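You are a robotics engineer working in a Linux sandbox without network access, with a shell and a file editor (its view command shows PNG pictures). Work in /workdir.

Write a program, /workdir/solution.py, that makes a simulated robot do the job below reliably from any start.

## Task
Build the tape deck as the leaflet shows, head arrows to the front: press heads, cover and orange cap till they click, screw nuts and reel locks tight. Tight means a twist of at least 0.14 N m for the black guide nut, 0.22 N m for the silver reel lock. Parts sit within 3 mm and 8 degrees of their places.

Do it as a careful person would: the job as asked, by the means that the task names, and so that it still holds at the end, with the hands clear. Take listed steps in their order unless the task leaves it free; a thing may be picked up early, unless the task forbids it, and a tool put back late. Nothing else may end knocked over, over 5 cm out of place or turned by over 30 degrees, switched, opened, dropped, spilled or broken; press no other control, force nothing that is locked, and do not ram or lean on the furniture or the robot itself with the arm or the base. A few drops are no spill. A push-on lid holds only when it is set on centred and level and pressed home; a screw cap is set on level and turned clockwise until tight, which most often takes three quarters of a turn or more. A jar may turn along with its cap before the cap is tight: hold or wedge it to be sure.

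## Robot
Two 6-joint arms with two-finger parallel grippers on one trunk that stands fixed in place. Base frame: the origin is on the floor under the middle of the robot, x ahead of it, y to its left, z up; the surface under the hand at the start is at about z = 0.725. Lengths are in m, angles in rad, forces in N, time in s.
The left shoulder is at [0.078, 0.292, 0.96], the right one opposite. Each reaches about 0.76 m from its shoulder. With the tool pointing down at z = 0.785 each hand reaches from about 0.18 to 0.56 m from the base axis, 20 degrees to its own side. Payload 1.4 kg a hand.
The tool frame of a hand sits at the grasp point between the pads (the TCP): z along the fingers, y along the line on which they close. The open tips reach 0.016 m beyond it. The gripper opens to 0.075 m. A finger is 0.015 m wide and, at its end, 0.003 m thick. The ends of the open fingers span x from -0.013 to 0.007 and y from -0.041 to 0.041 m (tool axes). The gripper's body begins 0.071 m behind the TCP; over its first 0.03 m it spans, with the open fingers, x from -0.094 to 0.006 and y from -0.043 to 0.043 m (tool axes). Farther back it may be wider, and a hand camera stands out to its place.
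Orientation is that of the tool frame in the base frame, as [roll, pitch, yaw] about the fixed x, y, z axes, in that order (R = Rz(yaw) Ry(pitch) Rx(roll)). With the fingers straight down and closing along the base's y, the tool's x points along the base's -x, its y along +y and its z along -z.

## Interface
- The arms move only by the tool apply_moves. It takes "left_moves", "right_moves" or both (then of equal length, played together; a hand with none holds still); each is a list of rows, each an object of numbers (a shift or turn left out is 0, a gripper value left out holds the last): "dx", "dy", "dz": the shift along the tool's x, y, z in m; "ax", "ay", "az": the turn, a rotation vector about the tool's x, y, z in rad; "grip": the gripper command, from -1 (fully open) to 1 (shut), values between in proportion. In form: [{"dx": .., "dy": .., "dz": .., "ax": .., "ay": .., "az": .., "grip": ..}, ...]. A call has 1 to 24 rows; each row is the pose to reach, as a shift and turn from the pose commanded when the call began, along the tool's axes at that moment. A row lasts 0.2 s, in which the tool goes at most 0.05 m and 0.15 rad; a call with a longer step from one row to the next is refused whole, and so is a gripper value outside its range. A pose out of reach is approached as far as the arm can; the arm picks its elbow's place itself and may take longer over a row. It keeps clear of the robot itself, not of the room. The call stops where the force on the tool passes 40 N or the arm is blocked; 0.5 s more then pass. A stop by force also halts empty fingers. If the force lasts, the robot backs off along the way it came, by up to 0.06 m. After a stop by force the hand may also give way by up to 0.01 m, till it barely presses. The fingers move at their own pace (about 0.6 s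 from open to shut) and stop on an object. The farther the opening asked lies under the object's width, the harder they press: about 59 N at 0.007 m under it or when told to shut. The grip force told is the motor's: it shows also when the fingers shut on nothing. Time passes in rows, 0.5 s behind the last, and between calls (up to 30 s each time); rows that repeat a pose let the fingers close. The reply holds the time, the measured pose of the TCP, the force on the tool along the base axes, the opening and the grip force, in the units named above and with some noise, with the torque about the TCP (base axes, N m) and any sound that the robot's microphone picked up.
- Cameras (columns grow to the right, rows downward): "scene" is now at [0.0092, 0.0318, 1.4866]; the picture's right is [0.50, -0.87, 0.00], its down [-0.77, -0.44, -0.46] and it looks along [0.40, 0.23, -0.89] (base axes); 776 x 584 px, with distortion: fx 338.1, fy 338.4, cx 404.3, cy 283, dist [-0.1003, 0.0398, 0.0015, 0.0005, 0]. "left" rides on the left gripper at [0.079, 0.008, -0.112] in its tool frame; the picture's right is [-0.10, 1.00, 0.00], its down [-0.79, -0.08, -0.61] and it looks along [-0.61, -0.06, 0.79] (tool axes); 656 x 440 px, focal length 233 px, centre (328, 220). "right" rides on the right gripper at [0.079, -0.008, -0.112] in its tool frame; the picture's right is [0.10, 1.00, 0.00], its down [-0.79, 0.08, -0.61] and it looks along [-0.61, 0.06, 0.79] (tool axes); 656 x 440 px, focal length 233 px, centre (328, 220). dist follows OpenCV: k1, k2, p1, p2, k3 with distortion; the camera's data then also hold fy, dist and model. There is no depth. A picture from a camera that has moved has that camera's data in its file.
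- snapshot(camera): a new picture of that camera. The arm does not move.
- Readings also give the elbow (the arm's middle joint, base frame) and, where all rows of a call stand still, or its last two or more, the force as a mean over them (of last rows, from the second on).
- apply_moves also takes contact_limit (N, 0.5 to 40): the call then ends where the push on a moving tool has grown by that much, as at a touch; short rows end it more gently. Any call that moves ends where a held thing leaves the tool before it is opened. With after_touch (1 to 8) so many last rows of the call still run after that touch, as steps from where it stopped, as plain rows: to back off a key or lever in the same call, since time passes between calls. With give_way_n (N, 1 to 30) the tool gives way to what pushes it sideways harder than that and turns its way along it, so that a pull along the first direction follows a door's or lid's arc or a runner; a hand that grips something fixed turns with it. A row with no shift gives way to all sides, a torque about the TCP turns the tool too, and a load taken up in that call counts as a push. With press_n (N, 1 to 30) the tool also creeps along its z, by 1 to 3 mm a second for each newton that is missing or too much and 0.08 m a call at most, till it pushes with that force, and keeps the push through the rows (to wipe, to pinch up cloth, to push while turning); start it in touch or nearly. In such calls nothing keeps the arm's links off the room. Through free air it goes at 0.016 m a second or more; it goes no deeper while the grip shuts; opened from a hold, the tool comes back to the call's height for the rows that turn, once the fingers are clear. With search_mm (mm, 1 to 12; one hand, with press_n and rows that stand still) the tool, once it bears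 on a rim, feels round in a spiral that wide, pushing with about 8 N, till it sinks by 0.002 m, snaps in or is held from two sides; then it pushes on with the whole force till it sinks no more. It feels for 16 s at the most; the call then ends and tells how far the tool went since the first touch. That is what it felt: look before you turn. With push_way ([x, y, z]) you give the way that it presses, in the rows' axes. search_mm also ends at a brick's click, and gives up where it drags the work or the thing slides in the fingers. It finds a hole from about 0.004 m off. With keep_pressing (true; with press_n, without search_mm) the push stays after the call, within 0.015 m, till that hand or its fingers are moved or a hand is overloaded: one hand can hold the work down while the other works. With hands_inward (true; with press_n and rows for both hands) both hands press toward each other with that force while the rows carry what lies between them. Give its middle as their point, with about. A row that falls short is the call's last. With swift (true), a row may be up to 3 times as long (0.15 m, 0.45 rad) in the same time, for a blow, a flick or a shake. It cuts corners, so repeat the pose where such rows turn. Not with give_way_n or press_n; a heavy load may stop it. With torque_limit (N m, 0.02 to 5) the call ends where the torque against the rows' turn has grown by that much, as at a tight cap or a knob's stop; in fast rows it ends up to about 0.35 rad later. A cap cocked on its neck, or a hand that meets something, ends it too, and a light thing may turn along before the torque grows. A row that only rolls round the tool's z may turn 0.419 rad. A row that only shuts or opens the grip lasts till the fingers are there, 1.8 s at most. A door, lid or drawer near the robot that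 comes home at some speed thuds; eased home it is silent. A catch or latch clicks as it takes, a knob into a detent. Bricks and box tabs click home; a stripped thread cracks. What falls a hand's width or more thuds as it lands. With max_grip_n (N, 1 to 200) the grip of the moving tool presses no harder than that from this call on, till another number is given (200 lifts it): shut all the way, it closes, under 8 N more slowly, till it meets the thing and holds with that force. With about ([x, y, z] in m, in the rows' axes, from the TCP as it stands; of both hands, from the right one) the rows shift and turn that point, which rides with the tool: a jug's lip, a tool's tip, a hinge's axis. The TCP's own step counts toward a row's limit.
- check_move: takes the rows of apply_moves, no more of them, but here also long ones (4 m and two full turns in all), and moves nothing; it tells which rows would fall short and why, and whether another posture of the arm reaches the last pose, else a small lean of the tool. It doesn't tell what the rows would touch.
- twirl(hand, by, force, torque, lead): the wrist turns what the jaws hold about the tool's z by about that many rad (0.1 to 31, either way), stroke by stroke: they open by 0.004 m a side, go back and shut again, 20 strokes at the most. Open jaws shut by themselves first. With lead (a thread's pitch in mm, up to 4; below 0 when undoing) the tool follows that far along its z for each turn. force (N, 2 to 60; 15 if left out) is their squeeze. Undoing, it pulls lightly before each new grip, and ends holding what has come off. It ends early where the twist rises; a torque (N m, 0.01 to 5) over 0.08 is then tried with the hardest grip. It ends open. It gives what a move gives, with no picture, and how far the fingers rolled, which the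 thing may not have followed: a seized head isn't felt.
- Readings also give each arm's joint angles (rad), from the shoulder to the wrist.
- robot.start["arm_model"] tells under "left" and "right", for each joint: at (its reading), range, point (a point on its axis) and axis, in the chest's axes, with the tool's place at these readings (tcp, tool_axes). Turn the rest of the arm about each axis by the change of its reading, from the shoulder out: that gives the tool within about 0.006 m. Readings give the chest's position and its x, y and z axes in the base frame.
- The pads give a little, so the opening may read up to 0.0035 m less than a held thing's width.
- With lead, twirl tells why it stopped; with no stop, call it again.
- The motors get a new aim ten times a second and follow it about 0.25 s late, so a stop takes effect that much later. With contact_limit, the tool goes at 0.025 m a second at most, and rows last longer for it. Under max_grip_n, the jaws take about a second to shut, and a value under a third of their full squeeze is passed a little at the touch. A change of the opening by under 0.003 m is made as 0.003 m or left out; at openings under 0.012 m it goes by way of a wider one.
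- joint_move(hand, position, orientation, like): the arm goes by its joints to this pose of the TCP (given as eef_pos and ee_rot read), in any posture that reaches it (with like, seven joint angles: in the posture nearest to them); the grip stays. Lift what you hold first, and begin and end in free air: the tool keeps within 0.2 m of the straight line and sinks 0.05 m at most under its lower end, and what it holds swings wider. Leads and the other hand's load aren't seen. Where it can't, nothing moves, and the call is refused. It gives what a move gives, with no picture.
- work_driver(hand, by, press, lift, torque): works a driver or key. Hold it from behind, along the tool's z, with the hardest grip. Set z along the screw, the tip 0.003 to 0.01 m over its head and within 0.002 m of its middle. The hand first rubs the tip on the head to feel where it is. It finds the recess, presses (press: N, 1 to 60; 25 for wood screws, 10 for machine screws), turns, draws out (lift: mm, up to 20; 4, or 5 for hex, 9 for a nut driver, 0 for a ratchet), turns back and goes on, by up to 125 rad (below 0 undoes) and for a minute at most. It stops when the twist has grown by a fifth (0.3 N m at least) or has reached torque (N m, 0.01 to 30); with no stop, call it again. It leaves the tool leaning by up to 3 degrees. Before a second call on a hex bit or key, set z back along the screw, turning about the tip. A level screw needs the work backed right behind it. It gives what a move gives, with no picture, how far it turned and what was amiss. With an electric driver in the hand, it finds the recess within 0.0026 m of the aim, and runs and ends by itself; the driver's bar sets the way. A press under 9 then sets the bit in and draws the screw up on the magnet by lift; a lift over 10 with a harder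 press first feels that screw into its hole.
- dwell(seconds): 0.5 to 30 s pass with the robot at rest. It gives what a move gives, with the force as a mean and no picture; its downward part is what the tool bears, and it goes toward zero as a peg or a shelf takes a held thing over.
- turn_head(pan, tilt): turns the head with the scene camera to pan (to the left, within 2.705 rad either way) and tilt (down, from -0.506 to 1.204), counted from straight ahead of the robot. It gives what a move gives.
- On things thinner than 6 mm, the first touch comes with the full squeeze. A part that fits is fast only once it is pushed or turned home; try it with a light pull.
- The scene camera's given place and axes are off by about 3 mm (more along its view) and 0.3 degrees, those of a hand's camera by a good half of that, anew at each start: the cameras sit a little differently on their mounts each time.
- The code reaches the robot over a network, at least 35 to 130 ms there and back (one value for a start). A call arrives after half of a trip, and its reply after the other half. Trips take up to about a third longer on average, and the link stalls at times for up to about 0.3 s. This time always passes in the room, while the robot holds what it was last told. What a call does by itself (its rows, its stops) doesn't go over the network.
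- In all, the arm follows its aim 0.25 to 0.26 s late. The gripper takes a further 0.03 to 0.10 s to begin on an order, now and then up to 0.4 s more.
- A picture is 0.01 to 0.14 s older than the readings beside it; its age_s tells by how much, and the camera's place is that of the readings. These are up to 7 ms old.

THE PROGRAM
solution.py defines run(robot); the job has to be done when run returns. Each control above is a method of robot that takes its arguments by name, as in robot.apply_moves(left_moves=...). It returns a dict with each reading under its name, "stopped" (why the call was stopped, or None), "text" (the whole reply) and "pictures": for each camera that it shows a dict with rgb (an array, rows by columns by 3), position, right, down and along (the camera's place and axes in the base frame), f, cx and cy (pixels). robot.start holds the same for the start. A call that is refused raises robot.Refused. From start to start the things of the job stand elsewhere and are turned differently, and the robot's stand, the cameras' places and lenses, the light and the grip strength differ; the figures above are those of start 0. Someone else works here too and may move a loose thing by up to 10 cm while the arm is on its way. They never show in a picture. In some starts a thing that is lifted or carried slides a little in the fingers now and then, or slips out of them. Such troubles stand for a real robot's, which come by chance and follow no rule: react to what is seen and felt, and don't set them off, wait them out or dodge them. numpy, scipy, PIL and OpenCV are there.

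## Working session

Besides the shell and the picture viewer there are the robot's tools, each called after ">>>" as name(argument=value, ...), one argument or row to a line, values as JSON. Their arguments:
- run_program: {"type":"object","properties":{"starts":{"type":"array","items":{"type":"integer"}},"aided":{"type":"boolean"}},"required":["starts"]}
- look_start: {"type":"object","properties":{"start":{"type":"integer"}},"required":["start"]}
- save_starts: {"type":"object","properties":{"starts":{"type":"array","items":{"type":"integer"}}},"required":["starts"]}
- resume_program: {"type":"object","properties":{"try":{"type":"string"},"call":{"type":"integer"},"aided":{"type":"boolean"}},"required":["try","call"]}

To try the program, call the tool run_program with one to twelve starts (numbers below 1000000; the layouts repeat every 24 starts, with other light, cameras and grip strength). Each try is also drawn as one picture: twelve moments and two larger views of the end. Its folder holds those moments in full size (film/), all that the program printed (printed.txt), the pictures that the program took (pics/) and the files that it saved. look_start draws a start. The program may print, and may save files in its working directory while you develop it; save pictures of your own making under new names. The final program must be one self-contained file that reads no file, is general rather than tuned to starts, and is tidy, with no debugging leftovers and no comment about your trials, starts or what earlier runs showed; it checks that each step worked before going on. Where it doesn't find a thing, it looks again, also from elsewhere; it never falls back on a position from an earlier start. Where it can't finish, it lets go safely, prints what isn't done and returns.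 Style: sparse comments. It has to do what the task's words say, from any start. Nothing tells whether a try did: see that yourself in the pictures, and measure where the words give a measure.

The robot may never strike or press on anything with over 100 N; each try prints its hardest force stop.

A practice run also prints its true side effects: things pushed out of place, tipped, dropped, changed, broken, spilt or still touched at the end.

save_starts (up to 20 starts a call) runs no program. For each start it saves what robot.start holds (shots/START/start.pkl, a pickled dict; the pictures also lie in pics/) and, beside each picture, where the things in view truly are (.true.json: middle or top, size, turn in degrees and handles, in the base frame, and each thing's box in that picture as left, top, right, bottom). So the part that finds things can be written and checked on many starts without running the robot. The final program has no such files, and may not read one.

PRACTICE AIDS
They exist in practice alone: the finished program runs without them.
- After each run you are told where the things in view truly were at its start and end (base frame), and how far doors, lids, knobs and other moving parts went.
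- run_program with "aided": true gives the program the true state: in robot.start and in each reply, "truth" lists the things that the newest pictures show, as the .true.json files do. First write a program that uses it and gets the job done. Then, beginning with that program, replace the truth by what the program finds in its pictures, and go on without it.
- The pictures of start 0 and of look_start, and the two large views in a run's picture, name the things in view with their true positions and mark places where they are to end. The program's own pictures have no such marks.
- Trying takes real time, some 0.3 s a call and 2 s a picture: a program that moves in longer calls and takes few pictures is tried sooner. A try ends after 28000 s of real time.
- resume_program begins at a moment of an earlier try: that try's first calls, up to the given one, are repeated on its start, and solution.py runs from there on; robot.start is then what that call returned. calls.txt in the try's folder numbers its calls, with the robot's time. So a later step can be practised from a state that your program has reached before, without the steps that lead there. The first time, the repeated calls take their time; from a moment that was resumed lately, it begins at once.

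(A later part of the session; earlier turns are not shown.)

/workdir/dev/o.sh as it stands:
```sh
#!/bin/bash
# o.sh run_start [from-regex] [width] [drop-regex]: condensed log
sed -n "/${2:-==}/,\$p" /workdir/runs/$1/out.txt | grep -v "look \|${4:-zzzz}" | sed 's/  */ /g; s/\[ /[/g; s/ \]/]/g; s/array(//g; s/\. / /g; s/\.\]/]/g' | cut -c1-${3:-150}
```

```bash
cd /workdir && dev/o.sh 014_start2 "== 9" 150 " load \|stroke M\|feel" | head -32; echo; dev/o.sh 014_start6 "== 10" 150 " load \|feel" | head -8; echo;  dev/o.sh 014_start22 "== 9" 150 " load \|feel" | head -14; echo; dev/o.sh 014_start11 "ORIENT" 150 " load " | head -22
```

```text
58 == 9 guide roller clock 134.3 cpu 24
61 inspect 0.96 moved [1.1 1.4 0.5] t-e [3.6 2.6 2.8] tilt 0/0 
61 plan True [346 -117 734] pitch 0 take 28 44 [-61 67 -36 -32 2 -90] place 34 44 [14 44 -8 -35 2 0]
63 between 0.53 t-e [5.4 1.9 4] tilt 0/1 miss [2.4 2.1 0.9]
65 between 0.6 t-e [4.2 1 4.3] tilt 0/1 miss [3.6 1.1 -1.4]
67 between 0.44 t-e [4.8 1.3 4.1] tilt 0/1 miss [1.6 -0.7 0.1]
69 picked 24.8 tips 1.16
81 PECK 4 [0 0] depth 9.24 off [0.6 -0.5] F [0 0.9 1.8] t-e [-0.5 -0.3 0.3] tilt 1/1
82 lowered True [0.6 -0.3 -0.3] [1.2 1.7 2.2]
84 SITS 0.73 [0.1 -0.3 0.6] 0 truth ([-0., -1., 0]), -18, 0)
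84 == 8 brass spacer clock 179.4 cpu 25
86 inspect 0.86 moved [-0.7 2 0.1] t-e [3 1.2 3.9] tilt 0/0 
86 plan True [310 54 730] pitch 0 take 16 32 [-45 44 10 -54 2 -1] place 36 32 [-24 49 -16 -32 1 -7]
88 between 0.78 t-e [2.7 2 2.6] tilt 0/0 miss [0.7 -0.7 5.8]
90 between 0.69 t-e [3.3 0.9 2.6] tilt 0/0 miss [0.3 0 0.9]
92 picked 13.6 tips 4.5
103 PECK 4 [0 0] depth 9.36 off [0.3 -0.3] F [-0.2 0 1.9] t-e [-0.4 0.3 0.3] tilt 1/1
104 lowered True [0.4 -1 -1.1] [0.9 -0.5 3.6]
106 SITS 0.54 [-0.1 0.1 -0.6] 0 truth ([-0., -1., 0]), -144, 0)
106 == 10 guide roller clock 214.4 cpu 27
106 PRINT guide roller: there is no way to take hold of it
106 RESUME
109 SITS 0.09 [-0 0 10.1] 0 truth ([1.6, 259 , -1.4]), -18, 0)
109 PRINT guide roller: there is no way to take hold of it
109 RESUME
112 SITS 0.08 [0.1 0 9.7] 0 truth ([1.6, 259 , -1.3]), -18, 0)
112 PRINT guide roller: there is no way to take hold of it
112 RESUME
115 SITS 0.1 [0.1 0.1 9.8] 0 truth ([1.6, 259 , -1.3]), -18, 0)
115 PRINT guide roller: there is no way to take hold of it
115 RESUME
118 SITS 0.1 [0.1 0.1 9.6] 0 truth ([1.6, 259 , -1.2]), -18, 0)

127 == 10 guide roller clock 242.9 cpu 30
129 inspect 0.38 moved [-1 2.1 7.6] t-e [-44.3 301.4 0.3] tilt 44/44 
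131 inspect None 
133 inspect None [('black erase head', 0.46)]
133 PRINT guide roller: there is no way to take hold of it
133 RESUME
136 SITS 0.08 [0 0 15.8] 0 truth ([-78.4, -144 , -64.5]), -3, 44)
138 inspect None [('black erase head', 0.46), ('capstan sleeve', 0.34)]

64 == 9 guide roller clock 182.1 cpu 56
67 inspect None 
69 inspect None 
72 inspect None 
74 inspect None [('black erase head', 0.33)]
76 inspect 0.38 moved [6.5 -2.1 2.6] t-e [-270.2 144.2 -7.4] tilt 0/37 
76 plan False [580 -45 740] pitch 45 take 65 44 [-27 79 -56 -52 -39 -55] place 44 44 [-27 25 68 -126 -44 -53]
78 PRINT guide roller: it is not between the fingers
78 RESUME
81 SITS 0.09 [0.1 0.1 10.4] 0 truth ([-61.2, -182.2, -72.5]), -40, 0)
84 inspect None 
84 PRINT guide roller: there is no way to take hold of it
84 RESUME
87 SITS 0.1 [0.1 0 10.1] 0 truth ([-61.2, -182.2, -72.5]), -40, 0)

0 ORIENT
12 feel 787.0 corr [0.5 -0 -2.7] tips 0.12 Fz 8.7 mount [-0.3 2.4 -1.2]
23 SURVEY [] head cover 0.98 [504 44 750] t0; pinch roller 0.97 [448 145 744] t0; gold reel 0.85 [598 46 750] t0; erase head 0.95 [504 585 748] t0; re
23 == 0 black erase head clock 65.0 cpu 16
25 inspect 0.87 moved [2.9 -2 -0] t-e [-4.5 -1.2 1.6] yaw -1 tilt 0/0 [('capstan sleeve', 0.42)]
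28 inspect 0.93 moved [-4.9 -1.7 0.1] t-e [0.4 0.5 1.6] yaw -2 tilt 0/0 [('capstan sleeve', 0.37)]
28 plan True [502 582 748] pitch 0 take 41 40 [28 67 -39 -31 -0 -107] place 33 40 [-1 36 5 -45 -0 -1]
30 between 0.77 t-e [0.6 1.4 1.5] yaw -3 tilt 0/0 miss [-2.4 1.1 -5.9]
32 between 0.81 t-e [0.5 1.4 1.5] yaw -2 tilt 0/0 miss [-0.5 1.5 -1.7]
34 between 0.8 t-e [0.7 1.3 1.5] yaw -2 tilt 0/0 miss [-1.3 1.6 -1.5]
36 picked 20.9 tips 9.27
48 PECK 4 [0 0] depth 3.65 off [0.1 -0.4] F [2.5 0.7 0.7] t-e [-3.1 0.2 2.9] yaw -1 tilt 1/0
52 CLICK False [15.8, 19.6, 25.7, -1.9] '' [-1.9 1.2 3.6]
59 PECK 3 [0 0] depth 3.87 off [-0.1 -0.3] F [1.2 0 2.9] t-e [-3 0.4 2.2] yaw -1 tilt 1/0
62 CLICK False [14.5, 20.9, -0.4] '' [-0.3 0.2 3]
69 PECK 3 [1.2 -0] depth 3.98 off [-0.4 -0.5] F [-2.1 -0.3 2.5] t-e [-3.7 1 2.8] yaw -1 tilt 1/0
73 CLICK False [14.8, 21.1, 26.2, -0.4] '' [-0.2 1 2.7]
80 PECK 3 [-1.2 0] depth 3.54 off [-1.1 0.6] F [-0.9 -0.9 4.2] t-e [-2.9 0.5 2] yaw -1 tilt 1/0
83 CLICK False [15.3, 20.0, -0.3] '' [-1 1.3 2.8]
94 PECK 5 [-0 1.2] depth 3.65 off [-0.1 0] F [1.9 1.5 2.5] t-e [-3.3 0.8 2.8] yaw -1 tilt 1/0
97 CLICK False [15.1, 20.0, -0.2] '' [-0.7 0.7 2.7]
108 PECK 5 [-0 -1.2] depth 3.79 off [0.4 -1.4] F [0.6 1.5 4.8] t-e [-3.5 1 2] yaw -2 tilt 1/0
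```

```bash
cd /workdir && ls -la . src dev && cat build.sh && wc src/* && cat src/10_base.py src/20_models.py
```

```text
.:
total 304
drwxr-xr-x  9 agent agent   4096 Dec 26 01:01 .
drwxr-xr-x 22 root  root    4096 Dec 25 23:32 ..
-rwxr-xr-x  1 agent agent    228 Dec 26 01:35 build.sh
-rw-r--r--  1 agent agent 104608 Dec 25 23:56 cal.pkl
-rw-r--r--  1 agent agent    999 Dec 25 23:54 calib_data.py
-rw-r--r--  1 agent agent  82139 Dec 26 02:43 core.py
drwxr-xr-x  2 agent agent   4096 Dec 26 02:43 dev
-rw-r--r--  1 agent agent   8576 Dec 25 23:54 dm.py
-rw-r--r--  1 agent agent    655 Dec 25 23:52 dm2.py
-rw-r--r--  1 agent agent    602 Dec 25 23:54 dm3.py
-rw-r--r--  1 agent agent    439 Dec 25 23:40 geo.py
-rw-r--r--  1 agent agent   1971 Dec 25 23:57 kfit.py
-rw-r--r--  1 agent agent   2297 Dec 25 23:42 kin.py
-rw-r--r--  1 agent agent    618 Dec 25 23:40 mont.py
-rw-r--r--  1 agent agent   2015 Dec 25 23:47 ortho.py
drwxr-xr-x  2 agent agent   4096 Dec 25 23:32 pics
drwxr-xr-x 40 agent agent   4096 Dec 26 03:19 runs
-rw-r--r--  1 agent agent   5133 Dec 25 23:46 sfm.py
drwxr-xr-x 26 agent agent   4096 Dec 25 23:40 shots
-rw-r--r--  1 agent agent   8277 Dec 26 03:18 solution.py
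drwxr-xr-x  2 agent agent   4096 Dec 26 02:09 src
drwxr-xr-x  3 agent agent   4096 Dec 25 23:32 start0
-rw-r--r--  1 agent agent    903 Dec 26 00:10 t1.py
-rw-r--r--  1 agent agent    560 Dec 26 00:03 t2.py
-rw-r--r--  1 agent agent    706 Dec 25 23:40 tab.py
drwxr-xr-x  2 agent agent   4096 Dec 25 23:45 v

dev:
total 116
drwxr-xr-x 2 agent agent  4096 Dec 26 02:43 .
drwxr-xr-x 9 agent agent  4096 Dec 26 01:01 ..
-rw-r--r-- 1 agent agent  1152 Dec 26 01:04 crops.py
-rw-r--r-- 1 agent agent  1073 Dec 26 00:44 dyn.py
-rw-r--r-- 1 agent agent  1132 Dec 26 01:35 e3.py
-rw-r--r-- 1 agent agent  1344 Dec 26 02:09 e4.py
-rw-r--r-- 1 agent agent   452 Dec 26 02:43 e5.py
-rw-r--r-- 1 agent agent  9471 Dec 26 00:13 exp1.py
-rw-r--r-- 1 agent agent 12244 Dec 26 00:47 exp2.py
-rw-r--r-- 1 agent agent  2255 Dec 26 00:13 fake.py
-rw-r--r-- 1 agent agent    39 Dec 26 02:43 full.py
-rw-r--r-- 1 agent agent  1012 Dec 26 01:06 lg.py
-rwxr-xr-x 1 agent agent   253 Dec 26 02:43 o.sh
-rw-r--r-- 1 agent agent   645 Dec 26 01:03 old.py
-rw-r--r-- 1 agent agent 20419 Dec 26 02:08 old_job.py
-rw-r--r-- 1 agent agent  2568 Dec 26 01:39 plans.py
-rw-r--r-- 1 agent agent  1357 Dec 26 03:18 probe.py
-rw-r--r-- 1 agent agent  2885 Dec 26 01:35 rec.py
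-rw-r--r-- 1 agent agent  1253 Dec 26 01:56 show.py
-rw-r--r-- 1 agent agent  6633 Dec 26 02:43 trace.py

src:
total 104
drwxr-xr-x 2 agent agent  4096 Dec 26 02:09 .
drwxr-xr-x 9 agent agent  4096 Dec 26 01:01 ..
-rw-r--r-- 1 agent agent  4036 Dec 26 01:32 10_base.py
-rw-r--r-- 1 agent agent 13188 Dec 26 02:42 20_models.py
-rw-r--r-- 1 agent agent  9440 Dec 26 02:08 30_vision.py
-rw-r--r-- 1 agent agent  6076 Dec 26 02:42 35_search.py
-rw-r--r-- 1 agent agent 13553 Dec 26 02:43 40_arm.py
-rw-r--r-- 1 agent agent  8949 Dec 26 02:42 45_plan.py
-rw-r--r-- 1 agent agent 11764 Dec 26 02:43 50_look.py
-rw-r--r-- 1 agent agent 15133 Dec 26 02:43 60_job.py
#!/bin/bash
cd /workdir; cat src/[0-9]*.py > core.py
if [ -n "$1" ]; then cat core.py dev/rec.py dev/trace.py dev/$1.py > solution.py; else cp core.py solution.py; fi
python -c "import ast;ast.parse(open('solution.py').read())"
  133   502  4036 src/10_base.py
  289  1848 13188 src/20_models.py
  179  1168  9440 src/30_vision.py
  132   756  6076 src/35_search.py
  324  1642 13553 src/40_arm.py
  172  1119  8949 src/45_plan.py
  245  1269 11764 src/50_look.py
  365  1567 15133 src/60_job.py
 1839  9871 82139 total
"""Builds the tape deck. Lengths are in mm, angles in rad, poses are 4x4 matrices in the base frame."""
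import copy
from functools import cached_property

import cv2
import numpy as np
from scipy.ndimage import gaussian_filter1d
from scipy.spatial import ConvexHull
from scipy.spatial.transform import Rotation

DEG = np.pi / 180
UP = np.array([0., 0., 1.])
TABLE_Z, BOARD_Z, DECK_Z = 725., 737., 787.


class Setback(Exception):
    """Something went wrong that another attempt may get past."""


# ---------------------------------------------------------------- geometry

def frame(at=(0, 0, 0), turn=(0, 0, 0)):
    T = np.eye(4)
    T[:3, :3] = cv2.Rodrigues(np.array(turn, float))[0]
    T[:3, 3] = at
    return T


def spin(angle, at=(0, 0, 0)):
    return frame(at, (0, 0, angle))


def inv(T):
    return np.linalg.inv(T)


def put(T, points):
    return np.asarray(points, float) @ T[:3, :3].T + T[:3, 3]


def twist(A, B):
    """Shift and turn from pose A to pose B, in the axes they are given in."""
    return np.r_[B[:3, 3] - A[:3, 3], Rotation.from_matrix(B[:3, :3] @ A[:3, :3].T).as_rotvec()]


def nudge(T, step):
    moved = frame(T[:3, 3] + step[:3], step[3:])
    moved[:3, :3] = moved[:3, :3] @ T[:3, :3]
    return moved


def lift(T, height):
    return frame((0, 0, height)) @ T


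def swing(T, centre, turn):
    return frame(centre, turn) @ frame(-np.asarray(centre)) @ T


def norm(v):
    return np.linalg.norm(v, axis=-1)


def wrap(angle):
    return (angle + np.pi) % (2 * np.pi) - np.pi


def yaw_of(T):
    return np.arctan2(T[1, 0], T[0, 0])


def tilt_of(T):
    return np.arccos(np.clip(T[2, 2], -1, 1))


def circle(n):
    a = (np.arange(n) + .5) * 2 * np.pi / n
    return np.c_[np.cos(a), np.sin(a), np.zeros(n)]


def corners(xs, ys, zs):
    return np.array([(x, y, z) for x in xs for y in ys for z in zs], float)


class Solids:
    """Convex pieces, as bounding planes and as points on their edges."""
    FACES = 20

    def __init__(self, planes=None, points=None):
        self.planes = np.zeros((0, self.FACES, 4)) if planes is None else planes
        self.points = np.zeros((0, 3)) if points is None else points

    @classmethod
    def hull(cls, points):
        points = np.asarray(points, float)
        planes = np.unique(ConvexHull(points).equations.round(4), axis=0)
        on = np.abs(points @ planes[:, :3].T + planes[:, 3]) < .05
        outline = [points]
        for i, j in zip(*np.nonzero(np.triu(on.astype(int) @ on.T >= 2, 1))):
            outline.append(np.linspace(points[i], points[j], int(norm(points[i] - points[j]) / 14) + 2)[1:-1])
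        return cls(np.resize(planes, (1, cls.FACES, 4)), np.vstack(outline))

    def __add__(self, other):
        return Solids(np.concatenate([self.planes, other.planes]), np.vstack([self.points, other.points]))

    def at(self, T):
        return Solids(self.planes @ inv(T), put(T, self.points))

    def distance(self, points):
        if not len(self.planes) or not len(points):
            return np.inf
        return (self.planes[..., :3] @ points.T + self.planes[..., 3:]).max(1).min()

    def clearance(self, other):
        return min(self.distance(other.points), other.distance(self.points))

    def top(self, points):
        """The height of the highest piece over or under each point."""
        heights = np.zeros(len(points))
        for planes in self.planes:
            rise = planes[:, 2] + 1e-9
            cut = -(points[:, :2] @ planes[:, :2].T + planes[:, 3]) / rise
            high, low = cut[:, rise > 0].min(1), cut[:, rise < 0].max(1)
            heights = np.where(high > low, np.maximum(heights, high), heights)
        return heights

    def hides(self, eye, points, margin):
        start = (self.planes[..., :3] @ eye + self.planes[..., 3] - margin)[..., None]
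        slope = self.planes[..., :3] @ (points - eye).T + 1e-9
        cut = -start / slope
        enter = np.where(slope < 0, cut, 0).max(1)
        return (enter < np.minimum(np.where(slope > 0, cut, 1).min(1), 1)).any(0)



# ---------------------------------------------------------------- shapes

# How the colour changes across an edge, from its outer to its inner side.
ANY = np.zeros(3)
BRIGHT = np.array([.3, .5, .2])
DARK = -BRIGHT
WARM = np.array([1., 0., -1.])
RED = np.array([1., -1., 0.])

# Hues as log(red / green) and log(green / blue), in light under which the deck's top has the colour SLATE.
HUES = {"grey": (.05, .06), "slate": (-.04, -.03), "board": (-.28, .22), "wood": (.19, .35), "green": (-.6, .52),
        "red": (1.05, .14), "brass": (.25, .68), "orange": (.6, .62), "brown": (.4, .3), "pink": (.55, .1),
        "teal": (-.7, -.05)}
METALS = ("grey", "steel", "brass")  # they mirror the ground unless they face up
SLATE = np.array([87., 91., 94.])


class Shape:
    """Solids, with the edges (point, tangent, outward, tint, spread) and painted faces that a camera finds."""

    def __init__(self):
        self.solids = Solids()
        self.edges = np.zeros((0, 13))
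        self.faces = {}
        self.drums = []
        self.words = []

    @staticmethod
    def rows(points, tangent, out, tint, spread):
        n = len(points)
        return np.column_stack([points] + [np.broadcast_to(v, (n, 3)) for v in (tangent, out, tint)]
                               + [np.full(n, spread)])

    @classmethod
    def stretch(cls, a, b, out, tint, spread, n):
        a, b = np.array(a, float), np.array(b, float)
        return cls.rows(a + (np.arange(n)[:, None] + .5) / n * (b - a), (b - a) / norm(b - a), out, tint, spread)

    def line(self, a, b, out, tint, n, spread=1.):
        self.edges = np.vstack([self.edges, self.stretch(a, b, out, tint, spread, n)])

    def outline(self, points, z, tint, step, spread=1.):
        """A closed polygon, counter-clockwise."""
        points = np.c_[points, np.full(len(points), z)]
        for a, b in zip(points, np.roll(points, -1, 0)):
            along = (b - a) / norm(b - a)
            self.line(a + along, b - along, np.cross(along, UP), tint, max(1, round(norm(b - a) / step)), spread)

    def ring(self, r, z, tint, at=(0, 0), n=32, spread=1.):
        out = circle(n)
        self.edges = np.vstack([self.edges, self.rows(r * out + (*at, z), np.cross(UP, out), out, tint, spread)])

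    def face(self, paint, points, normal=UP):
        rows = np.c_[points, np.broadcast_to(normal, np.shape(points))]
        self.faces[paint] = np.vstack([self.faces.get(paint, np.zeros((0, 6))), rows])

    def drum(self, r, low, high, sides=None, at=(0, 0)):
        self.solids += Solids.hull(np.vstack([r * circle(16) + (*at, z) for z in (low, high)]))
        if sides is not None:
            self.drums.append((np.array([*at, 0.]), r, low, high, sides))

    def block(self, xs, ys, zs):
        self.solids += Solids.hull(corners(xs, ys, zs))

    def seen_from(self, eye):
        edges = [self.edges]
        for centre, r, low, high, tint in self.drums:
            d = (eye - centre)[:2]
            if norm(d) > max(1.2 * r, .25 * abs(eye[2] - high)):
                for side in (1, -1):
                    a = np.arctan2(d[1], d[0]) + side * np.arccos(r / norm(d))
                    out = np.array([np.cos(a), np.sin(a), 0])
                    foot = centre + r * out
                    edges.append(self.stretch(foot + (low + 1.5) * UP, foot + (high - 1.5) * UP, out, tint, 1.3,
                                              max(2, round((high - low) / 3.5))))
        return np.vstack(edges)


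def rectangle(x0, x1, y0, y1):
    return [(x0, y0), (x1, y0), (x1, y1), (x0, y1)]


# Places on the deck: x to the right and y to the back as seen from its front, z up from its top.
PEGS = [(-60, -70), (-30, -70), (0, -70)]
COVER_PINS = [(-79, -70), (19, -70)]
CAPSTAN, PINCH_PIN = (56, -58), (64, -86)
POSTS = [(-130, -72), (130, -72)]
SPINDLES = [(-83, 45), (83, 45)]
PAINT = .7


def deck_shape():
    s = Shape()
    s.block((-173, 173), (-124, 118.4), (BOARD_Z - DECK_Z, PAINT))
    s.face("slate", np.vstack([corners(range(-156, 157, 12), (0, 111), [PAINT]),
                               corners((-158, 158), range(-104, 112, 12), [PAINT])]))
    s.face("orange", corners(range(-160, 161, 10), [-113], [PAINT]))
    s.line((-160, -115.2, PAINT), (160, -115.2, PAINT), (0, -1, 0), WARM, 40)
    s.line((-160, -111, PAINT), (160, -111, PAINT), (0, 1, 0), WARM, 40)
    s.line((-160, 118.4, PAINT), (160, 118.4, PAINT), (0, 1, 0), ANY, 30, 1.5)
    for side in (1, -1):
        s.line((165 * side, -107, PAINT), (165 * side, 113, PAINT), (-side, 0, 0), WARM, 30, 1.5)
    for at in SPINDLES:
        s.drum(29.8, 0, 11.7, at=at)
        s.face("black", 24 * circle(12) + (*at, 11.7))
        s.ring(29.8, PAINT, DARK, at, 36)
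        s.ring(29.8, 11.7, DARK, at, 36)
        s.drum(3.8, 12, 44, ANY, at)
    for at in POSTS:
        s.drum(2.9, 0, 35, ANY, at)
    s.block((-85.6, 25.8), (-88.8, -51.2), (0, 6))
    s.outline(rectangle(-85.6, 25.8, -88.8, -51.2), 6, BRIGHT, 5, 1.5)
    for x, y in PEGS:
        s.block((x - 4.9, x + 4.9), (y - 5.9, y + 5.9), (6, 12.2))
        s.outline(rectangle(x - 4.9, x + 4.9, y - 5.9, y + 5.9), 12.2, ANY, 3.5)
    for at in COVER_PINS:
        s.drum(2.45, 6, 15, ANY, at)
    s.drum(9.7, 0, 6, at=CAPSTAN)
    s.ring(9.7, 5.9, WARM, CAPSTAN, 20)
    s.drum(2.9, 6, 30, ANY, CAPSTAN)
    s.block((57, 102), (-92, -78), (0, 7))
    s.drum(2.9, 7, 32, ANY, PINCH_PIN)
    # lettering: its centre of brightness and half size
    s.words = [(-96.25, -28.7, 18, 7), (99.6, -28.9, 21, 7), (-60, -97.9, 15, 6.5), (-30.75, -97.8, 11, 6.5),
               (-.7, -97.8, 13, 6.5), (1.4, 103.8, 21, 9)]
    return s


def board_shape():
    s = Shape()
    s.block((-150, 150), (-350, 350), (-40, 0))
    s.outline(rectangle(-148.5, 148.5, -348.5, 348.5), 0, -RED, 8)
    return s


DECK, BOARD = deck_shape(), board_shape()
TABLE = Solids.hull(corners((100, 1200), (-1200, 1200), (TABLE_Z - 100, TABLE_Z)))
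BODY = Solids.hull(corners((0, 170), (-470, 470), (600, 870))) + Solids.hull(corners((0, 125), (-470, 470), (870, 1100)))
STAND = Solids.hull([(x + 172 + z / 5, y, z) for x in (0, 100) for y in (-260, 260) for z in (-12, 300)])

FINGER = [(-7.5, 0, 16), (7, 0, 16), (-7.5, 3, 16), (7, 3, 16), (7, 0, -57), (7, 20, -57), (7, 20, -48),
          (-55, 0, -32), (-78, 0, -45), (-78, 0, -57), (-78, 20, -57), (-78, 20, -48)]
FINGERS = [Solids.hull(np.array(FINGER) * (1, side, 1)) for side in (1, -1)]
PALM = (Solids.hull(corners((-94, 6), (-46, 46), (-100, -57)))
        + Solids.hull(corners((-74, -14), (-30, 30), (-240, -100))))
CAMERA_BOX = Solids.hull(corners((0, 98), (-22, 22), (-135, -105)))


def gripper(opening):
    return FINGERS[0].at(frame((0, opening / 2, 0))) + FINGERS[1].at(frame((0, -opening / 2, 0))) + PALM


def fingertips(T, opening):
    return put(T, corners((-7.5, 7), (-opening / 2 - 2, opening / 2 + 2), [16]))


def head_shape(paint):
    s = Shape()
    plan = [(8.9, 10.7), (-8.9, 10.7), (-8.9, -8), (-5, -10.1), (0, -10.7), (5, -10.1), (8.9, -8)]
    s.solids += Solids.hull([(x, y, z) for x, y in plan for z in (0, 20.8)])
    for z, way in ((0, -1), (20.8, 1)):
        s.outline(plan, z, ANY, 3, 1.5)
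        s.face(paint, np.vstack([corners((-7, 7), (-6, 0, 5), [z]), corners((-6, 0, 6), [8.5], [z])]), way * UP)
        s.face(paint, corners([8.9 * way], (-5, 1, 8), (3, 10, 18)), (way, 0, 0))
        s.face(paint, corners((-6, 6), [10.3 * way], (3, 10, 18)), (0, way, 0))
    for x, y in plan[:3] + plan[-1:]:
        s.line((x, y, 2), (x, y, 19), (np.sign(x), np.sign(y), 0), ANY, 5, 1.5)
    s.outline([(4.3, 2.7), (-4.3, 2.7), (0, -7.3)], 21, BRIGHT, 1.6, .7)
    s.face("steel", [(-1.3, .7, 21), (1.3, .7, 21), (0, -.5, 21), (0, -2.5, 21)])
    s.outline(rectangle(-5.5, 5.5, -6.5, 6.5), 0, DARK, 2.5)
    return s


def cover_shape():
    s = Shape()
    s.block((-56, 56), (-19, 19), (20, 28))
    s.outline(rectangle(-56, 56, -19, 19), 28, ANY, 5, 1.8)
    s.outline(rectangle(-50, 50, -3, 3), 28, WARM, 4)
    s.face("grey", corners(range(-52, 53, 13), (-14, 14), [28]))
    s.face("orange", corners(range(-48, 49, 8), [0], [28]))
    for x in (-1, 1):
        s.line((50 * x, -2, 28), (50 * x, 2, 28), (x, 0, 0), WARM, 4)
        s.drum(5, 0, 20, ANY, (49 * x, 0))
    return s


def round_shape(r, height, paint, tint=ANY, bore=None):
    s = Shape()
    s.drum(r, 0, height, tint)
    s.face(paint, np.vstack([r * circle(12) + (0, 0, z * height) for z in (.25, .75)]), np.vstack([circle(12)] * 2))
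    for z, way in ((0, -1), (height, 1)):
        s.ring(r, z, tint, spread=1 if z else 1.5)
        s.face(paint, (r * .75 if bore is None else max(r * .75, (r + bore) / 2)) * circle(12) + (0, 0, z), way * UP)
        if bore:
            s.ring(bore, z, DARK, n=16, spread=1.3)
    if not bore:
        s.face("plain", 3.8 * circle(8) + (0, 0, height))
        s.ring(3.5, 0, ANY, n=16)
    return s


def pinch_shape():
    s = round_shape(14, 14, "black", bore=3.4)
    for z, way in ((0, -1), (14, 1)):
        s.ring(7, z, WARM, n=24)
        s.face("brass", 5.3 * circle(8) + (0, 0, z), way * UP)
    return s


def roller_shape():
    s = Shape()
    s.drum(10, 2, 14, ANY)
    s.face("steel", np.vstack([10 * circle(12) + (0, 0, z) for z in (5, 11)]), np.vstack([circle(12)] * 2))
    for inner, outer, way in ((2, 0, -1), (14, 16, 1)):
        s.drum(13, *sorted((inner, outer)))
        s.ring(13, outer, ANY)
        s.ring(13, inner, ANY, spread=1.8)
        s.ring(3.7, outer, DARK, n=16, spread=.8)
        s.face("steel", 9.5 * circle(12) + (0, 0, outer), way * UP)
    return s


def reel_shape(paint):
    s = Shape()
    s.drum(63.5, 0, 10)
    s.ring(63.5, 10, ANY, n=80, spread=1.5)
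    s.face(paint, 58.5 * circle(24) + (0, 0, 10))
    s.drum(18, 10, 22, DARK)
    s.face("black", 13 * circle(12) + (0, 0, 22))
    s.ring(18, 10, DARK)
    s.ring(18, 22, DARK)
    s.ring(4.3, 22, DARK, n=16)
    return s


class Kind:
    """A sort of part. Its frame lies in the middle of its foot, with the deck's axes once it is in place."""

    def __init__(self, name, shape, size, tips, turns=None, reversible=False, topples=True):
        self.name, self.shape, self.size = name, shape, np.array(size, float)
        self.middle = self.size[2] / 2 * UP
        self.tips = tips  # how far above the foot the fingertips stay
        self.turns = turns  # the turns about its axis that leave it the same; all if None
        self.reversible = reversible
        self.radius = norm(shape.solids.points[:, :2]).max()
        yaws = np.arange(0, 360, 15) * DEG
        self.standing = [np.eye(4)] if turns is None else [spin(yaw) for yaw in yaws[:24 // len(turns)]]
        if not topples:
            tips = []
        elif turns is None:
            tips = [(0, 90, 0), (0, 45, 0)]
        else:
            tips = [(0, 90, 0), (0, -90, 0), (90, 0, 0), (-90, 0, 0), (0, 180, 0)]
        self.fallen = [spin(yaw) @ frame(turn=np.array(tip) * DEG) for tip in tips for yaw in yaws]
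        if topples and turns is None and not reversible:
            self.fallen.append(frame(turn=(0, np.pi, 0)))


ERASE, RECORD, PLAYBACK = (Kind(f"{paint} {name} head", head_shape(paint), (18, 21.5, 21), 9, [0])
                           for paint, name in (("black", "erase"), ("red", "record"), ("green", "playback")))
COVER = Kind("head cover", cover_shape(), (112, 38, 28), 16, [0, np.pi], topples=False)
SLEEVE = Kind("capstan sleeve", round_shape(6.1, 22, "grey", bore=3.4), (12, 12, 22), 8, reversible=True)
PINCH = Kind("rubber pinch roller", pinch_shape(), (28, 28, 14), 3, reversible=True)
CAP = Kind("orange roller cap", round_shape(9.6, 10, "orange", WARM), (19, 19, 10), 3.5)
SPACER = Kind("brass spacer", round_shape(7, 10, "brass", bore=3.4), (14, 14, 10), 2, reversible=True)
ROLLER = Kind("guide roller", roller_shape(), (26, 26, 16), 1, reversible=True)
NUT = Kind("black guide nut", round_shape(12.4, 13, "black", DARK), (25, 25, 13), 4)
SILVER_REEL = Kind("full silver reel", reel_shape("steel"), (36, 36, 22), 11.5, topples=False)
GOLD_REEL = Kind("empty gold reel", reel_shape("brass"), (36, 36, 22), 11.5, topples=False)
LOCK = Kind("silver reel lock", round_shape(15.4, 14, "steel"), (31, 31, 14), 4)


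class Step:
    """A part's place on the deck, the length of the pin that stands above it, and how the part is fixed."""

    def __init__(self, kind, at, seat, pin, fixing=None, torque=0):
        self.kind, self.seat, self.pin, self.fixing, self.torque = kind, frame((*at, seat)), pin, fixing, torque


LEAFLET = ([Step(kind, at, 6, 6, "click") for kind, at in zip((ERASE, RECORD, PLAYBACK), PEGS)]
           + [Step(COVER, np.mean(COVER_PINS, 0), 6, 9, "click"),
              Step(SLEEVE, CAPSTAN, 6, 24), Step(PINCH, PINCH_PIN, 10, 22), Step(CAP, PINCH_PIN, 24, 8, "click")]
           + [Step(SPACER, at, 0, 35) for at in POSTS] + [Step(ROLLER, at, 10, 25) for at in POSTS]
           + [Step(NUT, at, 26, 9, "screw", .14) for at in POSTS]
           + [Step(kind, at, 12, 32) for kind, at in zip((SILVER_REEL, GOLD_REEL), SPINDLES)]
           + [Step(LOCK, at, 34, 10, "screw", .22) for at in SPINDLES])
KINDS = sorted({step.kind for step in LEAFLET}, key=lambda kind: (-kind.radius, kind.name))
```

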